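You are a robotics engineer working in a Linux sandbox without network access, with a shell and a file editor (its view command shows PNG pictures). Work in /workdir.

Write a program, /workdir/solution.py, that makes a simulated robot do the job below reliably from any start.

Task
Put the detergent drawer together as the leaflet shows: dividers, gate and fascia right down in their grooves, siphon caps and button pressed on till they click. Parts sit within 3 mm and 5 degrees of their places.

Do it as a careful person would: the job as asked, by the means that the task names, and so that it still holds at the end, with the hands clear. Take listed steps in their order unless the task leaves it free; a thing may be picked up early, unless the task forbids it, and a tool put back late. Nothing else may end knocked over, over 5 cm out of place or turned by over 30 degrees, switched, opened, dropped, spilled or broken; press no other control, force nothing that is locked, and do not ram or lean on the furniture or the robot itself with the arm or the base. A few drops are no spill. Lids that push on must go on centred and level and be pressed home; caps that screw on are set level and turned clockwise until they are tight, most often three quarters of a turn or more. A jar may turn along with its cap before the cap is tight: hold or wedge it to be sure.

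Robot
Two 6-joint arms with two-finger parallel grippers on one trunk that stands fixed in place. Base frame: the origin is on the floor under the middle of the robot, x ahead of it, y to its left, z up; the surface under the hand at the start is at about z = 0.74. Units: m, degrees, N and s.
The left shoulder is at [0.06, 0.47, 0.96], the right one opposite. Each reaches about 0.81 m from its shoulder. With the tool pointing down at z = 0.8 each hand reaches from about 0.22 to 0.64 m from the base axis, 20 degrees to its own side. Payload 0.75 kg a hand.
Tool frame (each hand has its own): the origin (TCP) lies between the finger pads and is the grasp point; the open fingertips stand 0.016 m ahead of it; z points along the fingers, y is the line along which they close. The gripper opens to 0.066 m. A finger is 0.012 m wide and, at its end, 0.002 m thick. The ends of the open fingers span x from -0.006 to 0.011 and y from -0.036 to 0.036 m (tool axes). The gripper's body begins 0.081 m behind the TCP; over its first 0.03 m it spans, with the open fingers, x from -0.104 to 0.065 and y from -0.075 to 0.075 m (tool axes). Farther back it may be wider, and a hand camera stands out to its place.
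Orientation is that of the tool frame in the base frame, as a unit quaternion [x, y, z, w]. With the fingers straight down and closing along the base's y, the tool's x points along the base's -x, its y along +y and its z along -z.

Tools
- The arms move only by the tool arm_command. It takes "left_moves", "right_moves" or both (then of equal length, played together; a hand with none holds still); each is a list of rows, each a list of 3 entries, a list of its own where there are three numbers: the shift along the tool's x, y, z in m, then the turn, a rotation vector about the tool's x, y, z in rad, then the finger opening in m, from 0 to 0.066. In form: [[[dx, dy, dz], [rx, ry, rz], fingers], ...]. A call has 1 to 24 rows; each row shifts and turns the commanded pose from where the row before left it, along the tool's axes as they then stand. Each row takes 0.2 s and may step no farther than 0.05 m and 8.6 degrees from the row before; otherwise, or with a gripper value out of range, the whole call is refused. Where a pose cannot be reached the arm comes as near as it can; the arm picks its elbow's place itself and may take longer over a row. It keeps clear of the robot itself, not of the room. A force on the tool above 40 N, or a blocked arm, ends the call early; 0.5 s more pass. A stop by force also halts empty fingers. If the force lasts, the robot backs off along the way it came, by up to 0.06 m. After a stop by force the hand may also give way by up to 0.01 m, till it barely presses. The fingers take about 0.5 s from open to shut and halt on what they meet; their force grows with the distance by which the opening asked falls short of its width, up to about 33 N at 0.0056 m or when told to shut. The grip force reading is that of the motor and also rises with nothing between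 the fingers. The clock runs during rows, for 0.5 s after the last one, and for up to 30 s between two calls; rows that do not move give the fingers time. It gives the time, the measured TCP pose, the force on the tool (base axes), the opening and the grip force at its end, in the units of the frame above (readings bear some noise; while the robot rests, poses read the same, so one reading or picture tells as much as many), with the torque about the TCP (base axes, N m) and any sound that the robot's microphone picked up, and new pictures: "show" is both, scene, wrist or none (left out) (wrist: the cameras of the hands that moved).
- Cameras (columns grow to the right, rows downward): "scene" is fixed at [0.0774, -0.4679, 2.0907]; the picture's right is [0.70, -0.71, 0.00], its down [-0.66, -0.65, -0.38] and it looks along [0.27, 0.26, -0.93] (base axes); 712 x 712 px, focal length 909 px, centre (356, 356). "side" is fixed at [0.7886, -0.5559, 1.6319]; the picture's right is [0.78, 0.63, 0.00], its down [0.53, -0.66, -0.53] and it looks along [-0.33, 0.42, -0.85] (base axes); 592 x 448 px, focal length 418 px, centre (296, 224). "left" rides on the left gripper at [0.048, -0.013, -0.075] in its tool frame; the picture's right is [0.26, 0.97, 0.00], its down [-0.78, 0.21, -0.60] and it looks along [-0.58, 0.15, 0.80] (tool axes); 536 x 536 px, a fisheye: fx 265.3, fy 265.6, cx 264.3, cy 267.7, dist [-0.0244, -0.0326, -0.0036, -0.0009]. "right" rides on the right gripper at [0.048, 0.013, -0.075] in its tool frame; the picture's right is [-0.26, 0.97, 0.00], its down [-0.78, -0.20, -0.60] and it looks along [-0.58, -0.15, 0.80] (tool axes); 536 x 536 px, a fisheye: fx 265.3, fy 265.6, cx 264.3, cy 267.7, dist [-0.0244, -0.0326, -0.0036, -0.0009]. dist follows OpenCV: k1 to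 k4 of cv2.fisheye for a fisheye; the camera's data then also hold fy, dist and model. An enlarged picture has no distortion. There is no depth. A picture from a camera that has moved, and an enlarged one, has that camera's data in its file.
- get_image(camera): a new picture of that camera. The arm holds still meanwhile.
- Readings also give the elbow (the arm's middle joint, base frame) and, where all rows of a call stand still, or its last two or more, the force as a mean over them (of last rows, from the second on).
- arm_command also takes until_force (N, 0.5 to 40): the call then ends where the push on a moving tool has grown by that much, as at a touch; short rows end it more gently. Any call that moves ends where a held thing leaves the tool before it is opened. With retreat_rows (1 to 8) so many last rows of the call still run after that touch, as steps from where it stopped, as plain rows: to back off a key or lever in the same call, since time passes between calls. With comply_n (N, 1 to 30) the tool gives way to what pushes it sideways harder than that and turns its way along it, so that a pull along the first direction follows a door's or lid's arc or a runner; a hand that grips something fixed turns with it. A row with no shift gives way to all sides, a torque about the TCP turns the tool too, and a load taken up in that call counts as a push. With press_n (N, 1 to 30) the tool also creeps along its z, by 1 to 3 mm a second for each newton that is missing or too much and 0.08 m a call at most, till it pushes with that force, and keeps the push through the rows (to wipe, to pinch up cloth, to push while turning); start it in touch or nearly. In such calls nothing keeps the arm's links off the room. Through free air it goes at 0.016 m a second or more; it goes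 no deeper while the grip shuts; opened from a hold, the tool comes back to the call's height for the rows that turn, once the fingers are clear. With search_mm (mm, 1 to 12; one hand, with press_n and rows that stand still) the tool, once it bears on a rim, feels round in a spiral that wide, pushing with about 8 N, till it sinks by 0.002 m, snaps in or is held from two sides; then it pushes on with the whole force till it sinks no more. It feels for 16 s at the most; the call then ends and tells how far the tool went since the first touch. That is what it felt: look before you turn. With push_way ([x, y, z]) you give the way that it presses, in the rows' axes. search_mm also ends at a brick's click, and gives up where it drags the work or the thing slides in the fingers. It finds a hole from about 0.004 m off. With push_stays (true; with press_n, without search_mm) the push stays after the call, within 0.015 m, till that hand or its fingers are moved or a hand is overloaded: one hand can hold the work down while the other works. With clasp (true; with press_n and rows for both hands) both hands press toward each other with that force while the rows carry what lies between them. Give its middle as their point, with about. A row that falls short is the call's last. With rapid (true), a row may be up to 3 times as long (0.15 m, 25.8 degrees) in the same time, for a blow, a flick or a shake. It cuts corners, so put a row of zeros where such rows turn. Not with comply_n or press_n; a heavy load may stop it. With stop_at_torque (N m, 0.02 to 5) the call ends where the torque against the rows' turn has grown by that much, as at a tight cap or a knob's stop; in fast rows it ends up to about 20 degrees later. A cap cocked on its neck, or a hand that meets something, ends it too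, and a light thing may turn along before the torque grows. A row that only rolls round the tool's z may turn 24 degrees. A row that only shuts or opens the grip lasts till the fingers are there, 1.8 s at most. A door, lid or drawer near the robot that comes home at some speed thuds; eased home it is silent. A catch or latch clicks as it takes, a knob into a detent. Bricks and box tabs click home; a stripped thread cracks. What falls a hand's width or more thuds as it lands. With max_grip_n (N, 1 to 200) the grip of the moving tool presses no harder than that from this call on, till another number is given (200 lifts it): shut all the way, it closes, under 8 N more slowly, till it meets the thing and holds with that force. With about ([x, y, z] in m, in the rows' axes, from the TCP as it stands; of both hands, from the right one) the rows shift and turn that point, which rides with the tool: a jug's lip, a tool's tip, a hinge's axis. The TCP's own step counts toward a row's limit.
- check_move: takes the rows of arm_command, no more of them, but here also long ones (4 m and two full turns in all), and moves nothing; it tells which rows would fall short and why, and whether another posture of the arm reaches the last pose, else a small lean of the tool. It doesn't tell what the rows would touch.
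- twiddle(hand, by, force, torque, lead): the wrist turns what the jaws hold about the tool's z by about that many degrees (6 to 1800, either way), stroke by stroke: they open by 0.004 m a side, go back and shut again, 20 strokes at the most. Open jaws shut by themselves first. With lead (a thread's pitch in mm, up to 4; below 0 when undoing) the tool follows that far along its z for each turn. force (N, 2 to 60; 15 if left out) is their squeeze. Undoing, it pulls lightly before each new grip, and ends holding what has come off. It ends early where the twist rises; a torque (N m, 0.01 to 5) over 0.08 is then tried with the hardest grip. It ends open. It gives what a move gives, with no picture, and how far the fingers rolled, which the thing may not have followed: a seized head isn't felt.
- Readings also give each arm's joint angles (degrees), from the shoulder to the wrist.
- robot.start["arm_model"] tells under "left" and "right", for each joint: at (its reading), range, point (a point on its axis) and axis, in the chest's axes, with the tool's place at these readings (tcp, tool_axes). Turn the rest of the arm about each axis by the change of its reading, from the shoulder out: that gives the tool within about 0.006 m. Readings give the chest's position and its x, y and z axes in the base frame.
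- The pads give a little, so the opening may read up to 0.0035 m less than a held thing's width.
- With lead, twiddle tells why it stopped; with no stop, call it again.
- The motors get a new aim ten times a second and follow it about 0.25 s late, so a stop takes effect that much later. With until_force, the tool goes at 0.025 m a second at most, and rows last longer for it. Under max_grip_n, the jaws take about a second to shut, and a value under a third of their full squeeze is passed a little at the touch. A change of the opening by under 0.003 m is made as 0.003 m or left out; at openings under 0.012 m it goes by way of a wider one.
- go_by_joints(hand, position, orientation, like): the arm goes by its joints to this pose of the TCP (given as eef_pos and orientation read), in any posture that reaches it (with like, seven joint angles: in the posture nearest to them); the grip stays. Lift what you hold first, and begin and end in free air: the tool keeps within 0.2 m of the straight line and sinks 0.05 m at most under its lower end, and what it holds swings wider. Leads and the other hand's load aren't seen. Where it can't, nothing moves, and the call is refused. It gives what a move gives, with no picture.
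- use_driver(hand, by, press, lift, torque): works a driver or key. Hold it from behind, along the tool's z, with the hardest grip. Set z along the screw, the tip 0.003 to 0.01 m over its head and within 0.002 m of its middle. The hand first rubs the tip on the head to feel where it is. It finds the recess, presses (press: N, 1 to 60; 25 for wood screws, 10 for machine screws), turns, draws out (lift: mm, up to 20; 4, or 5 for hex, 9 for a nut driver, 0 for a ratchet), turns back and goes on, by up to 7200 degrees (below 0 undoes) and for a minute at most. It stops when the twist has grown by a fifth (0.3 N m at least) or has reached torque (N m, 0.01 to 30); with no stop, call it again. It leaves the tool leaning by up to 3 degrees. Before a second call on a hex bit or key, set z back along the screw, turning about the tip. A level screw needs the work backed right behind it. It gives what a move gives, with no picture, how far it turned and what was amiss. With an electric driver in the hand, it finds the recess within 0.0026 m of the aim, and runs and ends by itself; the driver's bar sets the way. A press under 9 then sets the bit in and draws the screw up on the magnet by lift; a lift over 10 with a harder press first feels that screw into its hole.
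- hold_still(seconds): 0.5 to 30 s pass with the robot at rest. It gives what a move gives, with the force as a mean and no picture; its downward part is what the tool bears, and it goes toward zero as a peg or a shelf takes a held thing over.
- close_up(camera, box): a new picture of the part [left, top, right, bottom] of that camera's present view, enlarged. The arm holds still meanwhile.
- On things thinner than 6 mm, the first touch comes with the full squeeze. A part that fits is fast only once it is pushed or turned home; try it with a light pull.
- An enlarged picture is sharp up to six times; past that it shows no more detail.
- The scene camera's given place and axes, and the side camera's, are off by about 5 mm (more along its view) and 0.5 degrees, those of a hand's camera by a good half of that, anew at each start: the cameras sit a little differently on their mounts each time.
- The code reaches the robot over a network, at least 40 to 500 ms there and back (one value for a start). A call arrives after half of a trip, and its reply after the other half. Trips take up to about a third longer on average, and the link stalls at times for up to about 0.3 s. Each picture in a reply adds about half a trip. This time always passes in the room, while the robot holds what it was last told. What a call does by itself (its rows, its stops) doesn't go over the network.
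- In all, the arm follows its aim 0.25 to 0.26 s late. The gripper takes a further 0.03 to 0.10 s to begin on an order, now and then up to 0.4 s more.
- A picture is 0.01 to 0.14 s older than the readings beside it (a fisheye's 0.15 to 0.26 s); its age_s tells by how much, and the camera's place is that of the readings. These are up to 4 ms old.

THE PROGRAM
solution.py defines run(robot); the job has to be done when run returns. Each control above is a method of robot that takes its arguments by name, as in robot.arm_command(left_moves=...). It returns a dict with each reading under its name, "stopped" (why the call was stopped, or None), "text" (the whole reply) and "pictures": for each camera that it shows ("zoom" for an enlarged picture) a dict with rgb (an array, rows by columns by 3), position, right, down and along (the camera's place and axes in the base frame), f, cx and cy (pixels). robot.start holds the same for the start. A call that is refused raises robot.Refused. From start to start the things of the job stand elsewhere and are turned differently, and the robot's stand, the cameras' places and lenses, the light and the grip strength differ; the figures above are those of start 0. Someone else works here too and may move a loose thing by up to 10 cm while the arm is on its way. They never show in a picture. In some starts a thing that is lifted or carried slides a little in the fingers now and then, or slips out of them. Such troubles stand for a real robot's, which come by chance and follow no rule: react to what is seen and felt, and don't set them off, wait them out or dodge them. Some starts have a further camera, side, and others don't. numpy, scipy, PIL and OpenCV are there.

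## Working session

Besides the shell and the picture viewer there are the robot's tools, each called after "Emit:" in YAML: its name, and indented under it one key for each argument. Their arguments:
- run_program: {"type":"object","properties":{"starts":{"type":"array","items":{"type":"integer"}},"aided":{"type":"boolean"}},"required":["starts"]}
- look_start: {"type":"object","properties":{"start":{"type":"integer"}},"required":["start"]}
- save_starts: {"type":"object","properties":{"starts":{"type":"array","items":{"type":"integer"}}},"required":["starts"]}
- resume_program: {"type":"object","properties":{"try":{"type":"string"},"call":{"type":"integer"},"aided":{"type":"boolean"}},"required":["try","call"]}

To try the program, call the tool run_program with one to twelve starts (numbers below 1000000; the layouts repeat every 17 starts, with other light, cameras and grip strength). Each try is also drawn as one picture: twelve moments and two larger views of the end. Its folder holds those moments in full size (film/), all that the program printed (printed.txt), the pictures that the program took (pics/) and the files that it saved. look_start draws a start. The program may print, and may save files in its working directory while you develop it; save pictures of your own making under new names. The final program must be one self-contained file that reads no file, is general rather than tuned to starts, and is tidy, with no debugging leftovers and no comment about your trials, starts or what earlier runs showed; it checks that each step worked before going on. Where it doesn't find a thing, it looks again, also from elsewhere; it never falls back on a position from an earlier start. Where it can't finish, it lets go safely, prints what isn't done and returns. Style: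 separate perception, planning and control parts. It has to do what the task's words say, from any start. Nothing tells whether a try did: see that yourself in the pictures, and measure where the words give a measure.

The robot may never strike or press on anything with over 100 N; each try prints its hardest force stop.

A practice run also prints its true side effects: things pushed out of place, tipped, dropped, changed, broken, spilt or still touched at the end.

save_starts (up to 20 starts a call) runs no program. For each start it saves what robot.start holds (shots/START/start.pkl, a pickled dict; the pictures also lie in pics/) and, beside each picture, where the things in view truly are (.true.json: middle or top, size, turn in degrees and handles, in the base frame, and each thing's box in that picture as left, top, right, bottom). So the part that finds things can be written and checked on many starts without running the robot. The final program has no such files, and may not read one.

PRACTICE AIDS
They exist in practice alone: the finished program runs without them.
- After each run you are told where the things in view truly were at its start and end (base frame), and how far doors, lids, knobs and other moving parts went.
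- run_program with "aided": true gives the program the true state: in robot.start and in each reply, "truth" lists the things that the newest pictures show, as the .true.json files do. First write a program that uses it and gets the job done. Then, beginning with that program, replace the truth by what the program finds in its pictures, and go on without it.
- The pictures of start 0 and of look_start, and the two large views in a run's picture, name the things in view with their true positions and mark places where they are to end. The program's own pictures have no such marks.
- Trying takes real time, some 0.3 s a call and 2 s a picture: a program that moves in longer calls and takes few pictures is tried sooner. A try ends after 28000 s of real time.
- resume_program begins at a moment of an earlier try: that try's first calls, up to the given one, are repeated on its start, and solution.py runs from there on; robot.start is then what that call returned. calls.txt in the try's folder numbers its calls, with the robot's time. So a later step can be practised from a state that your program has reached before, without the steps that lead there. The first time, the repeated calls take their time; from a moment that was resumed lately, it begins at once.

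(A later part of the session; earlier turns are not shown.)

View /workdir/view/a.png

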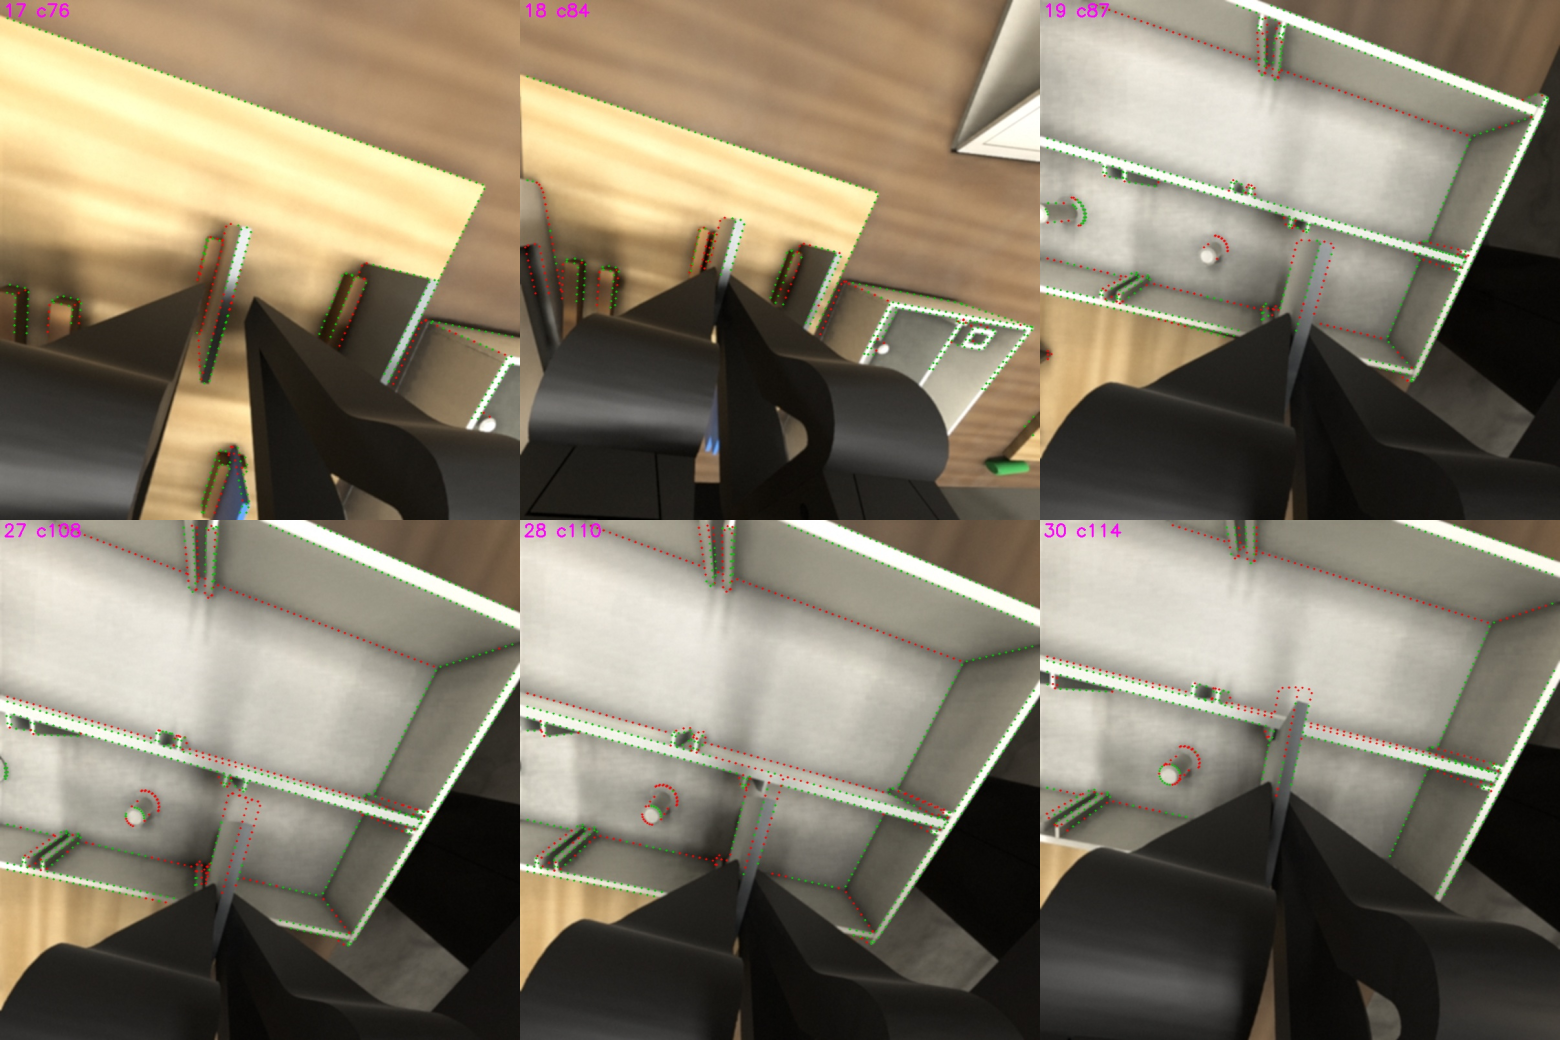

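```bash
cd /workdir && cat exp/zl.py exp/cross.py; rm -f view/a.png; python3 exp/zl.py "short divider" 039_start101:19,20,21,22,23,24,25,26,27,28,29,31
```

```text
"""crops round one thing of the looks as the run drew them: RUN name looks…"""
import sys,re;sys.path.insert(0,'tools');sys.path.insert(0,'exp')
from cross import *
ims=[]
name=sys.argv[1]
for a in sys.argv[2:]:
  run,ns=a.split(':');ns=[int(x) for x in ns.split(',')]
  for n,d,f in looks('runs/'+run):
    if n not in ns: continue
    tool,v,th,D=rebuild(d,f);t=sorted([t for t in th if t.name==name],key=lambda t:not t.held)[0]
    im=cv2.imread('runs/%s/look%03d.jpg'%(run,n));k=im.shape[0]/v.size[1]
    c=(v.project(t.middle()[None])[0]*k).astype(int);r=int(min(2.6*t.kind.radius,.09)*v.f*k/norm(t.middle()-v.frame.world()[:3,3]))
    c=np.clip(c,0,im.shape[1::-1]);im=cv2.resize(cv2.copyMakeBorder(im,r,r,r,r,0)[c[1]:c[1]+2*r,c[0]:c[0]+2*r],(460,460),interpolation=cv2.INTER_AREA)
    cv2.putText(im,'%s:%d'%(run[9:],n),(5,25),0,.8,(255,0,255),2);fn='view/t%d.png'%len(ims);cv2.imwrite(fn,im);ims.append(fn)
mont(ims,min(6,len(ims)),'view/a.png',310)
import sys,time;sys.path.insert(0,'tools')
from dev import *
globals().update(load_src('47'))
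def rebuild(d,f):
    tool=Frame(d['tool']);cam=Frame(inverse(d['tool'])@d['camera'],tool)
    v=View(pic(f),cam);v.blockers=[Body(finger_shapes(d['width']),tool)]
    th=[]
    for name,T,h,s in d['things']:
        t=Thing(name,T);t.grip,t.seated=(inverse(T)@d["tool"] if h else None),s;th.append(t)
    D=[t for t in th if t.name=='drawer']
    for t in th:
        if t.held: t.attach(tool,inverse(tool.T)@t.pose())
        elif t.seated and D: t.attach(D[0].frame,inverse(D[0].pose())@t.pose())
    return tool,v,th,D and D[0]
if __name__=='__main__':
  for run in sys.argv[1:]:
    for n,d,f in looks(run):
        if n%3: continue
        tool,v,th,D=rebuild(d,f)
        if not D or D.held: continue
        T=D.frame.T;out=[];t0=time.time()
        for dx in (0,-3,3,-6,6,-9,9,-12,12):
            D.frame.T=T@pose((dx*MM,0,0));D.loosen(2,.05,.1,.5)
            o=fit([v],[t for t in th if D.frame in t.frame.chain()],[D.frame],th,0.002,0.002)
            out.append((o.merit(D),difference(T,D.frame.T)[0]/MM,o.score(D),o.score(D,lambda e:np.abs(e.along[:,0])<.5),o._tally(D,lambda e:np.abs(e.along[:,0])<.5)[0]))
        out=np.array(out);b=out[:,0].argmax();riv=out[np.abs(out[:,1]-out[b,1])>1.5]
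        if out[0,4]>10: print(run[-7:],n,'here',out[0].round(2),'best',out[b].round(2) if abs(out[b,1]-out[0,1])>1 else '', 'rival',riv[riv[:,0].argmax()][[0,1,3]].round(2) if len(riv) else '',round(time.time()-t0,1))
```

View /workdir/view/a.png

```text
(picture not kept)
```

```bash
cd /workdir && cat src/30_edges.py
```

```text
# ======================================================================================
# Perception: fitting shapes to the edges in pictures
# ======================================================================================

TONES = ("other", "white", "blue", "green", "orange", "grey", "wood", "peg", "hole", "robot", "finger")
TONE = {name: i for i, name in enumerate(TONES)}
LIGHTNESS = np.array([0.33, 0.95, 0.45, 0.40, 0.50, np.nan, 0.62, 0.33, np.nan, np.nan, 0.05])


class Frame:
    """A pose relative to a parent frame (or the room), with how well it is known."""

    def __init__(self, T, parent=None, spread=None):
        self.T, self.parent = T.copy(), parent
        self.expected, self.information = None, None
        if spread is not None:
            self.expect(spread)

    def expect(self, spread, T=None):
        """Lets fits move the frame; spread is in mm and degrees along its own axes."""
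        if T is not None:
            self.T = T.copy()
        sigma = np.asarray(spread, float) * MM_DEG
        self.expected, self.information = self.T.copy(), np.diag(sigma ** -2.0)

    def world(self):
        return self.T if self.parent is None else self.parent.world() @ self.T

    def chain(self):
        return [self] + (self.parent.chain() if self.parent else [])


class Body:
    """Solids that ride on a frame."""

    def __init__(self, solids, frame):
        self.solids, self.frame = solids, frame

    def middle(self):
        return apply(self.frame.world(), self.solids[0].centre)


class View:
    """One undistorted picture, and the frame of the camera that took it."""

    def __init__(self, picture, frame):
        self.frame, self.f = frame, picture["f"]
        self.centre = np.array([picture["cx"], picture["cy"]]) - 0.5
        self.rgb = picture["rgb"]
        self.image = np.asarray(self.rgb, np.float32)
        cv2.GaussianBlur(self.image, (0, 0), 0.7, dst=self.image)
        self.size = np.array(self.rgb.shape[1::-1])
        self.blockers = []

    def project(self, points):
        local = apply(inverse(self.frame.world()), points)
        return local[..., :2] / np.maximum(local[..., 2:], 1e-3) * self.f + self.centre

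    def rays(self, pixels):
        plane = (np.asarray(pixels, float) - self.centre) / self.f
        local = np.concatenate([plane, np.ones(plane.shape[:-1] + (1,))], -1)
        return unit(local) @ self.frame.world()[:3, :3].T

    def contains(self, pixels, margin=2):
        return ((pixels >= margin) & (pixels <= self.size - 1 - margin)).all(-1)

    def clip(self, ends, T):
        """Which straight lines, given by their ends in the frame T, cross the picture, and their parts that do."""
        x, y, z = np.moveaxis(apply(inverse(self.frame.world()) @ T, ends), -1, 0)
        low, high = (4 - self.centre) / self.f, (self.size - 5 - self.centre) / self.f
        a, b = np.stack([z - 0.02, x - low[0] * z, high[0] * z - x, y - low[1] * z, high[1] * z - y]).transpose(2, 0, 1)
        crossing = a / np.where(a == b, 1, a - b)
        shares = np.c_[np.where(a < 0, crossing, 0).max(0), np.where(b < 0, crossing, 1).min(0)]
        inside = (shares[:, 0] < shares[:, 1]) & ((a >= 0) | (b >= 0)).all(0)
        return inside, (ends[:, :1] + shares[..., None] * (ends[:, 1:] - ends[:, :1]))[inside]

    def sample(self, pixels, image=None):
        image = self.image if image is None else image
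        grid = pixels.reshape(len(pixels), -1, 2).astype(np.float32)
        values = cv2.remap(image, grid[..., 0], grid[..., 1], cv2.INTER_LINEAR,
                           borderMode=cv2.BORDER_REPLICATE)
        return values.reshape(pixels.shape[:-1] + image.shape[2:])


def cast(bodies, origin, rays):
    """What each ray meets first: distance, tone, surface normal, the body's index and that of its solid."""
    depth = np.full(len(rays), np.inf)
    tone, (owner, piece) = np.zeros(len(rays), int), np.full((2, len(rays)), -1)
    normal = np.tile(Z, (len(rays), 1))
    for index, body in enumerate(bodies):
        T = body.frame.world()
        local_origin, local_rays = apply(inverse(T), origin), rays @ T[:3, :3]
        for number, solid in enumerate(body.solids):
            towards = solid.centre - local_origin
            slack = towards @ towards - solid.radius ** 2
            close = np.flatnonzero(local_rays @ towards >= np.sqrt(slack) if slack > 0
                                   else np.ones(len(rays), bool))
            if not len(close):
                continue
            t, face = solid.cast(local_origin, local_rays[close])
            nearer = t < depth[close]
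            hit = close[nearer]
            depth[hit], tone[hit], owner[hit], piece[hit] = t[nearer], TONE[solid.tone], index, number
            normal[hit] = solid.normals[face[nearer]] @ T[:3, :3].T
    return depth, tone, normal, owner, piece


def tone_match(tone, colours, lenient=True):
    """How well colours (..., 3) suit the tones of their rows, from 0 to 1; glare washes them out."""
    r, g, b = np.moveaxis(colours + 6.0, -1, 0)
    blue = ramp(b / r, 1.05, 1.4)
    green = ramp(g / np.maximum(r, b), 1.08, 1.3)
    orange = ramp(r / g, 1.5, 1.8) * ramp(r / b, 2.4, 3.2)
    plain = 1 - np.maximum(np.maximum(blue, green), orange)
    pale = ramp(b / r, 0.55, 0.75)
    glare = lenient * ramp(colours.max(-1), 205, 230)
    by_tone = {"blue": np.maximum(blue, glare * ramp(b / r, 0.98, 1.08)),
               "green": np.maximum(green, glare * ramp(g / np.maximum(r, b), 1.0, 1.1)),
               "orange": np.maximum(orange, glare * ramp(r / b, 1.05, 1.3)),
               "grey": plain * pale,
               "white": plain * (0.3 + 0.7 * pale) * ramp(g, 35, 70),
               "wood": plain * (1 - ramp(b / r, 0.72, 0.9))}
    match = np.ones(r.shape)
    for name, value in by_tone.items():
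        rows = tone == TONE[name]
        match[rows] = value[rows]
    return match


class Edges:
    """Points on the edges of a body that a view should show, and what the view has there."""

    def __init__(self, view, body, bodies, spacing, reach):
        self.view, self.body = view, body
        self._choose_points(spacing)
        if len(self.points):
            self._keep_visible([b for b in bodies if b is not body] + view.blockers, reach)
        if len(self.points):
            self._share_weight(spacing)
            self._read_profiles(reach)

    def _choose_points(self, spacing):
        view, T = self.view, self.body.frame.world()
        eye = apply(inverse(T), view.frame.world()[:3, 3])
        ends = []
        for solid in self.body.solids:
            plain = solid.tone == "hole" or np.ptp(solid.corners, axis=0).min() > min(4 * norm(eye) / view.f, MM)
            facing = (solid.normals @ eye > solid.offsets)[solid.edge_faces] & plain
            pair = solid.normals[solid.edge_faces]
            sharp = (pair[:, 0] * pair[:, 1]).sum(1) < 0.85
            ends.append(solid.corners[solid.edges[(facing[:, 0] != facing[:, 1]) | (facing.all(1) & sharp)]])
        piece = np.repeat(np.arange(len(ends)), [len(lines) for lines in ends])
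        inside, ends = view.clip(np.concatenate(ends), T)
        pixels = view.project(apply(T, ends))
        length = norm(pixels[:, 1] - pixels[:, 0], axis=1)
        counts = np.round(np.where(length > 2.5, np.maximum(length / spacing, 1), 0)).astype(int)
        edge = np.repeat(np.arange(len(ends)), counts)
        share = (np.arange(len(edge)) - np.repeat(np.cumsum(counts) - counts, counts) + 0.5) / counts[edge]
        near, far = apply(inverse(view.frame.world()) @ T, ends[edge])[..., 2].T
        along = ends[edge, 1] - ends[edge, 0]
        self.points = ends[edge, 0] + along * (share * near / (share * near + (1 - share) * far))[:, None]
        self.along, self.piece = unit(along), piece[inside][edge]
        self.weight = np.minimum(length[edge] / counts[edge] / spacing, 1.0)
        self.pixels = view.project(apply(T, self.points))
        tangent = unit(pixels[edge, 1] - pixels[edge, 0])
        self.normal = np.c_[-tangent[:, 1], tangent[:, 0]]

    def _keep(self, rows):
        for name in ("points", "along", "pixels", "normal", "weight"):
            setattr(self, name, getattr(self, name)[rows])

    def _keep_visible(self, others, reach):
        view, count = self.view, len(self.points)
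        eye = view.frame.world()[:3, 3]
        distance = norm(apply(self.body.frame.world(), self.points) - eye, axis=1)
        rays = view.rays(np.concatenate([self.pixels - 0.25 * self.normal, self.pixels + 0.25 * self.normal]))
        rays, depth, tone, normal, owner, piece = (a.reshape((2, count) + a.shape[1:]) for a in
                                                   (rays, *cast([self.body] + others, eye, rays)))
        slack = np.maximum(0.4 * MM, 3 * distance / view.f)
        grazed = (distance - np.minimum(depth, distance)) * np.abs((normal * rays).sum(-1)) < 0.3 * distance / view.f
        clear = (depth > distance - slack) | (owner == 0) & (grazed | (piece == self.piece))
        seen = clear.all(0) & (owner == 0).any(0)
        step = (depth.max(0) > distance + 3 * slack)
        crease = (normal[0] * normal[1]).sum(1) < 0.85
        keep = seen & (step | crease | (tone[0] != tone[1])) & (tone != TONE["robot"]).all(0)
        shade = LIGHTNESS[tone] * (0.6 + 0.4 * np.clip(normal[..., 2], 0, 1))
        contrast = np.nan_to_num(np.log(shade[1] / shade[0]))
        self._keep(keep)
        self.tones = tone[:, keep]
        self.polarity = np.where(np.abs(contrast) > 0.4, np.sign(contrast), 0)[keep]
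        self.outline = self.tones[0] != self.tones[1]

    def _share_weight(self, spacing):
        """Edges that fall together in the picture count as one, and inner ones as half an outline."""
        a, b = cKDTree(self.pixels).query_pairs(spacing, output_type="ndarray").T
        apart = self.pixels[a] - self.pixels[b]
        across = np.abs((apart * self.normal[a]).sum(1))
        along = np.sqrt(np.maximum((apart ** 2).sum(1) - across ** 2, 0))
        parallel = np.abs((self.normal[a] * self.normal[b]).sum(1)) > 0.9
        overlap = parallel * ramp(across, 2.5, 1) * np.maximum(1 - along / (0.8 * spacing), 0)
        crowd = self.weight + sum(np.bincount(i, overlap * self.weight[j], len(self.weight)) for i, j in ((a, b), (b, a)))
        self.weight = self.weight / np.maximum(crowd, 1) * np.where(self.outline, 1.0, 0.5)

    def _read_profiles(self, reach):
        view = self.view
        self.pitch = max(1.0, reach / 16)
        image = view.image if self.pitch < 1.5 else cv2.GaussianBlur(view.image, (0, 0), 0.5 * self.pitch)
        count = int(np.ceil(reach / self.pitch)) + 2
        offsets = np.arange(-count, count + 1) * self.pitch
        line = self.pixels[:, None] + offsets[:, None] * self.normal[:, None]
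        tangent = np.c_[self.normal[:, 1], -self.normal[:, 0]][:, None] * 1.5 * self.pitch
        back, middle, ahead = (view.sample(line + k * tangent, image) for k in (-1, 0, 1))
        colours = (back + middle + ahead) / 3
        level = colours.mean(2)
        scale = 25.0 + (level[:, 1:-3] + level[:, 3:-1]) / 2
        change = (colours[:, 3:-1] - colours[:, 1:-3]) / scale[..., None]
        lengthwise = norm((ahead - back)[:, 2:-2], axis=2) / scale / 1.5
        strength = np.maximum(norm(change, axis=2) - 1.5 * lengthwise, 0)
        wrong_way = change.sum(2) * self.polarity[:, None] < 0
        suits = 1.0
        for side, near, beyond in ((0, colours[:, :-4], colours[:, 4:]), (1, colours[:, 4:], colours[:, :-4])):
            unblurred = np.maximum(near + 0.3 * (near - beyond), 0.4 * near)
            suits = suits * np.maximum(tone_match(self.tones[side], near), tone_match(self.tones[side], unblurred, False))
            vivid = np.isin(self.tones[side], [TONE[t] for t in ("blue", "green", "orange")]) & self.outline
            suits *= 1 - 0.8 * vivid[:, None] * tone_match(self.tones[side], beyond, False) ** 2 * (self.pitch > 1.5)
            wrong_way[vivid] = False
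        slope = norm(colours[:, 3:-1] - colours[:, 1:-3], axis=2)
        left, centre, right = slope[:, :-2], slope[:, 1:-1], slope[:, 2:]
        peak = (centre > left) & (centre >= right)
        fine = 0.5 * (left - right) / np.minimum(left - 2 * centre + right, -1e-6)
        quality = strength ** 2 / (strength ** 2 + 0.12 ** 2) * (0.1 + 0.9 * suits)
        quality = (quality * np.where(wrong_way, 0.1, 1) * view.contains(line[:, 2:-2]))[:, 1:-1] * peak
        best = np.argsort(-quality, axis=1)[:, :5]
        self.quality = np.take_along_axis(quality, best, 1)
        self.found = np.take_along_axis(offsets[3:-3] + self.pitch * np.clip(fine, -0.5, 0.5), best, 1)

    def offsets(self, T=None):
        """How far the points now lie, along their normals, from where they were laid out."""
        T = self.body.frame.world() if T is None else T
        return ((self.view.project(apply(T, self.points)) - self.pixels) * self.normal).sum(1)

    def pull(self, sigma):
        """For each point: how far its edge is away in pixels, and how much that is to be trusted."""
        miss = self.found - self.offsets()[:, None]
        belief = self.quality * np.exp(-0.5 * (miss / sigma) ** 2)
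        total = belief.sum(1) + 1e-9
        return (belief * miss).sum(1) / total, self.weight * total / (total + 0.15)

    def support(self, sigma=1.0):
        """For each point, from 0 to 1, how clearly the picture has an edge right there."""
        miss = self.found - self.offsets()[:, None]
        return (self.quality * np.exp(-0.5 * (miss / sigma) ** 2)).max(1)

    def jacobian(self, frame):
        """Change of the offsets with a nudge of the frame."""
        sign = (frame in self.body.frame.chain()) - (frame in self.view.frame.chain())
        if not sign:
            return np.zeros((len(self.points), 6))
        camera, F = self.view.frame.world(), frame.world()
        world = apply(self.body.frame.world(), self.points)
        local = apply(inverse(camera), world)
        depth = np.maximum(local[:, 2:], 1e-3)
        gradient = np.c_[self.normal, -(self.normal * local[:, :2]).sum(1, keepdims=True) / depth]
        gradient = (gradient * self.view.f / depth) @ camera[:3, :3].T @ F[:3, :3]
        return sign * np.c_[gradient, np.cross(apply(inverse(F), world), gradient)]


def lay_out(views, targets, others, spacing, reach):
    """Edges of all targets in all views; reach is in metres at the target."""
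    result = []
    for view, body in itertools.product(views, targets):
        distance = norm(body.middle() - view.frame.world()[:3, 3])
        pixels = float(np.clip(reach * view.f / distance, 4, 110))
        edges = Edges(view, body, dict.fromkeys([*targets, *others]), spacing, pixels)
        if len(edges.points):
            edges.reach = pixels
            result.append(edges)
    return result


def improve(groups, frames, pulls):
    """One Gauss-Newton step of the frames; pulls holds each group's misses and their weights."""
    size = 6 * len(frames)
    information, gradient = np.zeros((size, size)), np.zeros(size)
    for edges, (miss, weight) in zip(groups, pulls):
        J = np.hstack([edges.jacobian(frame) for frame in frames])
        information += (J * weight[:, None]).T @ J
        gradient += J.T @ (weight * miss)
    for k, frame in enumerate(frames):
        block = slice(6 * k, 6 * k + 6)
        information[block, block] += frame.information
        gradient[block] -= frame.information @ difference(frame.expected, frame.T)
    for frame, step in zip(frames, np.linalg.solve(information, gradient).reshape(-1, 6)):
        frame.T = nudged(frame.T, step)
    return information


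def settle(groups, frames, shares):
    """Draws the edges onto what was found, over a shrinking range."""
    for share in shares:
        pulls = []
        for edges in groups:
            sigma = max(share * edges.reach, 0.9 * edges.pitch)
            miss, trust = edges.pull(sigma)
            pulls.append((miss, trust / (sigma ** 2 * max(1.0, trust.sum() / 60))))
        information = improve(groups, frames, pulls)
    return information


def sweep(view, groups, reach, roll, count=3):
    """The best few shifts, turns and scalings in the picture of all these edges together."""
    pixels, normal, weight = (np.concatenate([getattr(g, name) for g in groups]) for name in ("pixels", "normal", "weight"))
    centre, chosen = pixels.mean(0), slice(None, None, len(pixels) // 250 + 1)
    pixels, normal, weight = pixels[chosen] - centre, normal[chosen], weight[chosen]
    cell = max(reach / 30, 2.0)
    span, size = int(reach / cell) + 1, max(np.percentile(norm(pixels, axis=1), 80), cell)
    small = cv2.resize(np.log(view.image + 25), None, fx=1 / cell, fy=1 / cell, interpolation=cv2.INTER_AREA)
    across, down = (cv2.Sobel(small, cv2.CV_32F, k, 1 - k) / 4 for k in (1, 0))
    maps = np.array([norm(across * np.cos(a) + down * np.sin(a), axis=2) for a in np.arange(8) * np.pi / 8])
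    maps = np.maximum(maps - np.roll(maps, 4, 0), 0)
    maps = ndimage.gaussian_filter(maps / (maps + 0.15), (0, 0.8, 0.8))
    margin = 2 * span + 2
    maps = np.pad(maps, ((0, 0), (margin, margin), (margin, margin)), constant_values=maps.mean())
    turns = int(np.radians(roll) * size / cell / 2)
    found = []
    for angle, scale in itertools.product(np.arange(-turns, turns + 1) * 2 * cell / size, (0.95, 1, 1.05)):
        M = scale * np.array([[np.cos(angle), -np.sin(angle)], [np.sin(angle), np.cos(angle)]])
        cells = np.round((pixels @ M.T + centre + 0.5) / cell - 0.5).astype(int) + margin - span
        cells = np.clip(cells, 0, np.array(maps.shape[:0:-1]) - 2 * span - 1)
        bins = np.round((np.arctan2(normal[:, 1], normal[:, 0]) + angle) * 8 / np.pi).astype(int) % 8
        total = sum(w * maps[k, y:y + 2 * span + 1, x:x + 2 * span + 1] for (x, y), k, w in zip(cells, bins, weight))
        for _ in range(count):
            _, best, _, at = cv2.minMaxLoc(total)
            cv2.circle(total, at, 3, 0.0, -1)
            found.append((best, M, (np.array(at) - span) * cell))
    kept = []
    for _, M, shift in sorted(found, key=lambda match: -match[0]):
        if len(kept) < count and all(norm(shift - s) + size * norm(M - N, 2) > 4 * cell for N, s in kept):
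            kept.append((M, shift))
    return [[((g.pixels - centre) @ (M - np.eye(2)).T + shift) for g in groups] for M, shift in kept], cell


def search(view, targets, frames, others, reach, roll):
    """Like fit, for edges that may lie far off: up to reach (m at the targets) and roll (degrees)."""
    groups = lay_out([view], targets, others, 11, 0)
    start, best = [frame.T for frame in frames], None
    if sum(len(g.points) for g in groups) < 6:
        return
    distance = np.median([norm(g.body.middle() - view.frame.world()[:3, 3]) for g in groups])
    matches, cell = sweep(view, groups, min(reach * view.f / distance, 250), roll)
    for moves in matches:
        for frame, T in zip(frames, start):
            frame.T = T
        for _ in range(4):
            improve(groups, frames, [((move * g.normal).sum(1) - g.offsets(), g.weight / (4 * cell) ** 2)
                                     for g, move in zip(groups, moves)])
        outcome = fit([view], targets, frames, others, 3 * cell * distance / view.f, 0.002)
        merit = sum(outcome.merit(target) for target in targets)
        if best is None or merit > best[0]:
            best = merit, [frame.T for frame in frames]
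    for frame, T in zip(frames, best[1]):
        frame.T = T


def fit(views, targets, frames, others=(), reach=0.004, finest=0.0011):
    """Moves the frames till the targets' edges lie on those of the views, coarse to fine."""
    reaches = [reach]
    while reaches[-1] > finest:
        reaches.append(reaches[-1] / 2.5)
    for r in reaches:
        groups = lay_out(views, targets, others, 7 if r == reaches[-1] else 11, r)
        information = settle(groups, frames, (0.5, 0.5, 0.4, 0.3, 0.25, 0.2, 0.15, 0.15))
    return Fit(groups, frames, information)


class Fit:
    """The outcome of a fit."""

    def __init__(self, groups, frames, information):
        self.groups, self.frames = groups, frames
        self.covariance = np.linalg.inv(information)

    def _tally(self, body, chosen):
        rows = [(g.weight * chosen(g), g.support(1.2 * g.pitch)) for g in self.groups if g.body is body]
        return sum(weight.sum() for weight, _ in rows), sum(weight @ support for weight, support in rows)

    def amount(self, body):
        return self._tally(body, lambda edges: 1)[0]

    def score(self, body, chosen=lambda edges: 1):
        """The share of the body's expected edges, or of some chosen ones, that the pictures bear out."""
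        amount, met = self._tally(body, chosen)
        return met / (amount + 3)

    def merit(self, body, chosen=lambda edges: 1):
        """Edges borne out less edges missed: for choosing between rival poses."""
        amount, met = self._tally(body, chosen)
        return met - 0.22 * (amount + 3)

    def spread(self, frame):
        k = 6 * self.frames.index(frame)
        return np.sqrt(np.diag(self.covariance)[k:k + 6]) / MM_DEG
```

```bash
cd /workdir && cat src/25_shapes.py src/27_gripper.py
```

```text
# ======================================================================================
# The things of the job (millimetres, origin under the middle of each)
# ======================================================================================

TABLE = 0.74
BOARD = 9 * MM


def solids(tone, *pieces):
    return [Solid(corners, tone) for corners in pieces]


def groove(place, foot, top):
    """Two ribs with a flared mouth; place maps (across, out from the wall, z) to the thing."""
    levels = [(foot, 1.75), (top - 3, 1.75), (top, 3.1)]
    return [[place(side * across, out, z) for z, inner in levels for across in (inner, 4.3) for out in (0, 4)]
            for side in (-1, 1)]


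def drawer_shape():
    pieces = [box((-115, 115), (-58, 58), (0, 4))]
    for s in (-1, 1):
        pieces += [box((-115, 115), (55 * s, 58 * s), (4, 48)), box((112 * s, 115 * s), (-55, 55), (4, 48)),
                   box((-115, -112), (58 * s, 63 * s), (0, 44)) + box((-114.2, -112.8), (58 * s, 61 * s), (48,)),
                   box((99 + 4.25 * s, 99 + 8 * s), (-38, -18), (4, 44)),
                   box((94.75, 103.25), (-28 + 6.3 * s, -28 + 10 * s), (4, 44))]
        pieces += groove(lambda across, out, z: (s * (112 - out), across, z), 4, 48)
    for x, s in GROOVES:
        pieces += groove(lambda across, out, z: (x + across, s * (55 - out), z), 4, 48)
    for x in POSTS:
        pieces += [lathe([(4, 6), (4, 32.8), (2.8, 34)], x, 28), lathe([(7, 4), (7, 6)], x, 28)]
    return solids("white", *pieces)


def long_divider_shape():
    pieces = [box((-111.5, 111.5), (-1.5, 1.5), (0, 44))]
    for x, s in GROOVES:
        pieces += groove(lambda across, out, z: (x + across, s * (1.5 + out), z), 0, 44)
    return solids("white", *pieces)


def fascia_shape():
    """The slab with its finger recess lies at x < 0, the channels for the drawer at x > 0."""
    arc = np.linspace(0, np.pi / 2, 5)

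    def rounded(ends, xs):
        return [(x, s * (69 + 6 * np.cos(a)), 35 + t * (29 + 6 * np.sin(a)))
                for x in xs for s in ends for t in (-1, 1) for a in arc]

    front = (-12, -4)
    pieces = [rounded((-1, 1), (-4, 0)), box(front, (-42, 42), (0, 14)), box(front, (-42, 42), (36, 70)),
              box((0, 2.8), (-50, 50), (48, 51))]
    for s in (-1, 1):
        pieces += [rounded((s,), front) + box(front, (42 * s,), (0, 70)),
                   box((0, 7), (63.3 * s, 67 * s), (0, 47)), box((3.5, 7), (58.4 * s, 63.3 * s), (0, 47))]
    return solids("white", *pieces)


def cover_shape():
    skirts = [box((12 * s, 64 * s), (23.5 * t, 25 * t), (0, 6)) for s in (-1, 1) for t in (-1, 1)]
    return (solids("blue", box((-75, 75), (-29, 29), (6, 8.3)), box((-20, 20), (-2.8, 2.8), (8.3, 21)), *skirts)
            + solids("hole", *(lathe([(12, 8), (12, 8.35)], x) for x in (-55, 55))))


def button_shape():
    arc = np.linspace(0, np.pi / 2, 4)
    octant = [(6 + 2 * np.cos(a) * np.cos(b), 9 + 2 * np.sin(a) * np.cos(b), 5 + 2 * np.sin(b)) for a in arc for b in arc]
    head = [np.multiply(point, signs) + (0, 0, 19) for point in octant for signs in box(*[(-1, 1)] * 3)]
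    stem = box((-4, 4), (-6, 6), (1.5, 12)) + box((-2.8, 2.8), (-4.8, 4.8), (0,))
    return solids("orange", head, stem, *(box((x - 0.8, x + 0.8), (-7.6, 7.6), (26, 26.5)) for x in (-4, 0, 4)))


def divider_board_shape():
    rails = [box((x + 1.9 * s, x + 7.9 * s), (y - 20, y + 20), (9, 20)) for x, y in RAILS for s in (-1, 1)]
    rails += [box(xs, (-30, 30), (9, 20)) for xs in ((-60, -51), (-82, -73))]
    return solids("wood", box((-110, 110), (-120, 120), (0, 9))) + solids("peg", *rails)


def siphon_board_shape():
    holders = [box((x - 20, x + 20), (85 + 1.9 * s, 85 + 7.9 * s), (9, 20)) for x in (-75, 75) for s in (-1, 1)]
    holders += [lathe([(3.8, 9), (3.8, 19)], x, -70, 12) for x in (-70, 0)] + [box((55, 85), (-85, -55), (9, 22))]
    return solids("wood", box((-125, 125), (-120, 120), (0, 9))) + solids("peg", *holders)


GROOVES = ((-36, 1), (38, 1), (-10, -1))
POSTS = (1, 75)
RAILS = ((5, 50), (70, 50), (38, -60))
BLOCK = np.array([70, -70, 22]) * MM


class Kind:
    """A shape, the ways it can rest, and the turns about z that leave it the same."""

    def __init__(self, shape, rests=(), turns=1, stands=True):
        self.solids, self.tone, self.turns = shape, shape[0].tone, turns
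        self.corners = np.concatenate([solid.corners for solid in shape])
        self.corners = self.corners[ConvexHull(self.corners).vertices]
        self.centre = (self.corners.min(0) + self.corners.max(0)) / 2
        self.radius = norm(self.corners - self.centre, axis=1).max()
        self.top = self.corners[self.corners[:, 2] > self.corners[:, 2].max() - 1e-4].mean(0)
        mixtures = np.random.default_rng(0).dirichlet(np.full(len(self.corners), 1.5 / len(self.corners)), 500)
        self.skin = np.vstack([self.corners, mixtures @ self.corners])
        self.rests = [np.eye(3)] + [rot(axis, 90) for axis in rests]
        self.steady = self.rests[0 if stands else 1:]
        self.twins = np.array([pose(rotation=rot(Z, 360 * k / turns)) for k in range(turns)])

    def resting(self, R, x, y, floor):
        """The pose, turned by R, with the middle over (x, y) and the lowest corner on the floor."""
        middle = R @ self.centre
        return pose((x - middle[0], y - middle[1], floor - (self.corners @ R[2]).min()), R)


KINDS = {
    "leaflet": Kind(solids("white", box((-210, 210), (-96, -95), (0,)) + box((-210, 210), (52, 53), (265,)))),
    "drawer": Kind(drawer_shape()),
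    "divider board": Kind(divider_board_shape()),
    "siphon board": Kind(siphon_board_shape()),
    "cover": Kind(cover_shape(), (), 2),
    "gate": Kind(solids("blue", box((-26.5, 26.5), (-1.5, 1.5), (0, 40)), box((-11, 11), (-1.5, 1.5), (40, 54))),
                 (X,), 2, stands=False),
    "cap": Kind(solids("green", lathe([(8, 0), (8, 38.5), (6.5, 40)]))
                + solids("hole", lathe([(4.5, -0.05), (4.5, 0.5)])), (Y,), 24),
    "button": Kind(button_shape(), (Y, X), 2, stands=False),
    "fascia": Kind(fascia_shape(), (Y, -Y)),
    "long divider": Kind(long_divider_shape(), (X, -X)),
    "short divider": Kind(solids("grey", box((-26.5, 26.5), (-1.5, 1.5), (0, 44))), (X,), 2, stands=False),
}
FURNITURE = ("drawer", "siphon board", "divider board", "leaflet")


class Approach:
    """How a part comes at its guide (drawer's axes).

    A plate has hardly any play, so it comes tilted: its low corner enters with room to spare,
    and a slanting descent by depth takes that corner home before the other one enters. With a
    twist, the part's lower edge shears along the drawer's rim and squares the two up.
    """

    def __init__(self, depth, low=(0, 0), tilt=0.0, twist=0.0, aside=(0, 0), slant=(0, 0), play=(0.7, 0.7)):
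        self.depth, self.play, self.tilt, self.twist = depth * MM, np.array(play) * MM, tilt, twist
        self.low, self.aside, self.way = np.r_[low, 0] * MM, np.r_[aside, 0] * MM, unit(np.r_[slant, -1.0])

    def start(self, T):
        """The part's pose as its low corner reaches the guide; T is that of a straight descent."""
        R = rot(Z, self.twist) @ rot(unit(np.cross(Z, self.low)), self.tilt)
        return shifted(turned(T, R, T[:3, 3] + self.low), self.aside)


class Step:
    """One step of the leaflet: a part, its seat in the drawer, and the approaches to choose from.

    entry is how high over its seat the part meets its guide, release how high it may be let go.
    """

    def __init__(self, name, seat, yaw, entry, release, approaches, clicks=False):
        self.name, self.seat, self.clicks = name, flat_pose(*np.array(seat) * MM, yaw), clicks
        self.entry, self.release, self.rests_at, self.approaches = entry * MM, release * MM, 0.002 * clicks, approaches
        self.thing, self.goal, self.failures, self.done = None, None, 0, False


def leaflet_steps():
    def across(name, x, side):
        return Step(name, (x, 28.25 * side, 4), 90, 44, 30, [
            Approach(7.5, (0, 26.5 * end), 5, 0, (0, -2.5 * end), (0, 0.8 * end), (0.6, 1.1)) for end in (-1, 1)])

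    return [Step("long divider", (0, 0, 4), 0, 44, 30, [
                Approach(9.5, (111.5, 0), 1.6, aside=(-2.3, 0), slant=(0.65, 0), play=(1.2, 0.75))]),
            across("short divider", -36, 1), across("short divider", 38, 1), across("gate", -10, -1),
            Step("cap", (1, 28, 6), 0, 28, 19, [Approach(6)], clicks=True),
            Step("cap", (75, 28, 6), 0, 28, 19, [Approach(6)], clicks=True),
            Step("cover", (38, 28.25, 42), 0, 6, 2, [Approach(4, (60, 0), play=(1.0, 1.1))]),
            Step("button", (99, -28, 32), 0, 12, 5, [Approach(5)], clicks=True),
            Step("fascia", (-115.25, 0, 0), 0, 48, 30, [
                Approach(13, (0, 63 * end), 4, 0.5 * end, (-1.9, 2.3 * end), (0.5, -0.52 * end), (0.5, 0.8))
                for end in (-1, 1)])]
# ======================================================================================
# The gripper, and the ways it can hold things (millimetres)
# ======================================================================================

WIDEST = 0.066
FINGERTIP = np.array([2.8, 0, 16]) * MM
PADS = np.array([2.8, 0, 9]) * MM
DOWN = np.diag([-1.0, 1.0, -1.0])


def finger_corners(side, half_gap, grown=0.0):
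    tip = box((-2.2 - grown, 7.9 + grown), (-grown, 1.65 + grown), (16 + grown,))
    root = box((-22.9 - grown, 20.2 + grown), (5.7 - grown, 27.5 + grown), (-44,))
    return [(x, side * (half_gap + y), z) for x, y, z in tip + root]


def finger_shapes(width):
    """What the fingers hide from the hand's camera."""
    half_gap = max(width / 2 / MM, 0.5) - 0.5
    roots = [box((-25, 25), (side * (half_gap + 5.5), side * (half_gap + 45)), (-65, -42)) for side in (-1, 1)]
    return solids("robot", *(finger_corners(side, half_gap, 0.7) for side in (-1, 1)), *roots)


def lattice(corners, counts):
    """Points on the skin of a warped box, whose corners come in the order that box() gives."""
    shares = np.stack(np.meshgrid(*(np.linspace(0, 1, n) for n in counts), indexing="ij"), -1).reshape(-1, 3)
    shares = shares[((shares == 0) | (shares == 1)).any(1)]
    weights = [np.where(corner, shares, 1 - shares).prod(1) for corner in itertools.product((0, 1), repeat=3)]
    return np.transpose(weights) @ np.array(corners) * MM


FINGER_POINTS = np.vstack([lattice(finger_corners(side, 0), (19, 5, 2)) for side in (-1, 1)])
FINGER_SIDES = np.repeat([-1.0, 1.0], len(FINGER_POINTS) // 2)
HAND_POINTS = np.vstack([lattice(box((-30, 30), (-62, 62), (-70, -44)), (6, 11, 2)),
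                         lattice(box((-35, 45), (-75, 75), (-95, -70)), (7, 13, 2)),
                         lattice(box((45, 66), (-28, 28), (-90, -62)), (3, 6, 3)),
                         lattice(box((-104, -35), (-24, 24), (-135, -88)), (7, 5, 4)),
                         lattice(box((-40, 40), (-40, 40), (-240, -95)), (4, 4, 7))])
HAND_CORNERS = np.array(box((-30, 30), (-62, 0, 62), (-44,)) + box((-35, 45), (-75, 75), (-70,))
                        + box((66, -104), (-26, 26), (-75, -135)) + box((-40, 40), (-40, 40), (-160, -240))
                        + box((3,), (-25, 25), (16, -14))) * MM


def tool_turns(closing, approach, tilts):
    for tilt, y in itertools.product(tilts, (closing, -closing)):
        z = rot(closing, tilt) @ approach
        yield np.c_[np.cross(y, z), y, z]


def pinches(point, closing, width, inset=8, tilts=np.arange(-45, 46, 7.5), room=13, penalty=0.0):
    """Grips from above whose pads meet at a point, so far in from the fingertips, leaning about the closing line."""
    return [(pose(np.array(point) * MM - R @ (FINGERTIP - Z * inset * MM), R), width * MM, room * MM, penalty, True)
            for R in tool_turns(closing, -Z, tilts)]


def nips(point, closing, width, face, room=13, penalty=1.5, seats=True):
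    """Shallow grips on a thing that lies with this face up: the fingertips go no deeper than the point."""
    grips = []
    for R in tool_turns(closing, -face, (0, -30, 30, -37.5, 37.5, -45, 45, -52.5, 52.5)):
        corner = FINGERTIP - 0.005 * X * np.sign(np.round(R[:, 0] @ face, 3))
        grips.append((pose(np.array(point) * MM - R @ corner, R), width * MM, room * MM, penalty, seats))
    return grips


def round_pinches(height, closing, width, inset):
    """Grips from any side on a small thing, and less liked ones for tight spots."""
    tilts = np.arange(-90, 91, 7.5)
    return (pinches((0, 0, height), closing, width, inset, tilts)
            + pinches((0, 0, height), closing, width, inset - 2, tilts, room=7, penalty=1.2))


END_FOR_END = pose((0, 0, 0.04), rot(Y, 180))
ALL_ROUND, BY_15, STEEP = np.arange(-180, 180, 7.5), np.arange(-45, 46, 15), np.arange(30, 61, 5)
PINCHES = {
    "drawer": [pinches((x, 56.5 * s, 38), Y, 3, tilts=BY_15) for x in (-75, 14, 75) for s in (-1, 1)]
              + [pinches((113.5 * s, y, 38), X, 3, tilts=BY_15) for y in (-28, 28) for s in (-1, 1)],
    "long divider": [pinches((x, 0, 35), Y, 3, 9, penalty=0.5 * (x != 14)) for x in (14, -56, 58)]
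                    + [nips((x, 1.9 * s, 32), X, 8.6, s * Y, seats=False) for x, s in GROOVES],
    "short divider": [pinches((0, 0, 35), Y, 3, 9), pinches((14, 0, 37), Y, 3, 9, STEEP, penalty=1.5),
                      nips((0, -1.3, 33), X, 53, Y, room=11)],
    "gate": [pinches((0, 0, 42), Y, 3, 9), pinches((4, 0, 45), Y, 3, 9, STEEP, penalty=1.5),
             nips((0, -1.3, 46), X, 22, Y), nips((0, -1.3, 31), X, 53, Y, 11, 2)],
    "cap": [round_pinches(29, Y, 16, 5), pinches((0, 0, 14), Y, 16, 3, (-90, 90), 7, 2),
            pinches((0, 0, 34), Y, 16, 3, np.arange(-90, 91, 15), 7, 2), nips((-5, 0, 20), Z, 40, X, 9, 3, False),
            [(END_FOR_END @ T, width, room, 3, False) for T, width, room, *_ in pinches((0, 0, 29), Y, 16, 5, BY_15)]],
    "cover": [pinches((0, 0, 16), Y, 5.6, 4.5), pinches((0, 0, 17), Y, 5.6, 3.5, penalty=0.3)],
    "button": [round_pinches(20, Y, 22, 4.5), round_pinches(20, X, 16, 4.5),
               nips((2, 0, 19), Y, 22, X, 8, 2), nips((0, 2, 19), X, 16, Y, 8, 2),
               nips((-4, 0, 13.2), Z, 26.5, X, 9, 3, False), nips((0, -5, 13.2), Z, 26.5, Y, 9, 3, False),
               nips((-3, 0, 2.5), Y, 12, X, 9, 3, False), nips((0, -3, 2.5), X, 8, Y, 9, 3, False)],
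    "fascia": [pinches((-6, 0, 62), X, 12, 7)]
              + [nips((-5, 58.5 * s, 22), Y, 33, -X, seats=False) for s in (-1, 1)]
              + [nips((1, 62.7 * s, 30), Y, 8.6, X, seats=False) for s in (-1, 1)],
}


class Grips:
    """Tool poses in a thing's frame, the widths they hold, how much wider the fingers come to them,
    how little they are liked, and whether the thing can be put into the drawer with them."""

    def __init__(self, *columns):
        self.columns = columns
        self.poses, self.widths, self.rooms, self.penalties, self.seats = columns

    def __getitem__(self, rows):
        return Grips(*(column[rows] for column in self.columns))

    def __len__(self):
        return len(self.widths)


def gather(grips):
    return Grips(*(np.array(column) for column in zip(*grips)))


GRIPS = {name: gather((twin @ T, *rest) for twin in KINDS[name].twins for family in families for T, *rest in family)
         for name, families in PINCHES.items()}
```

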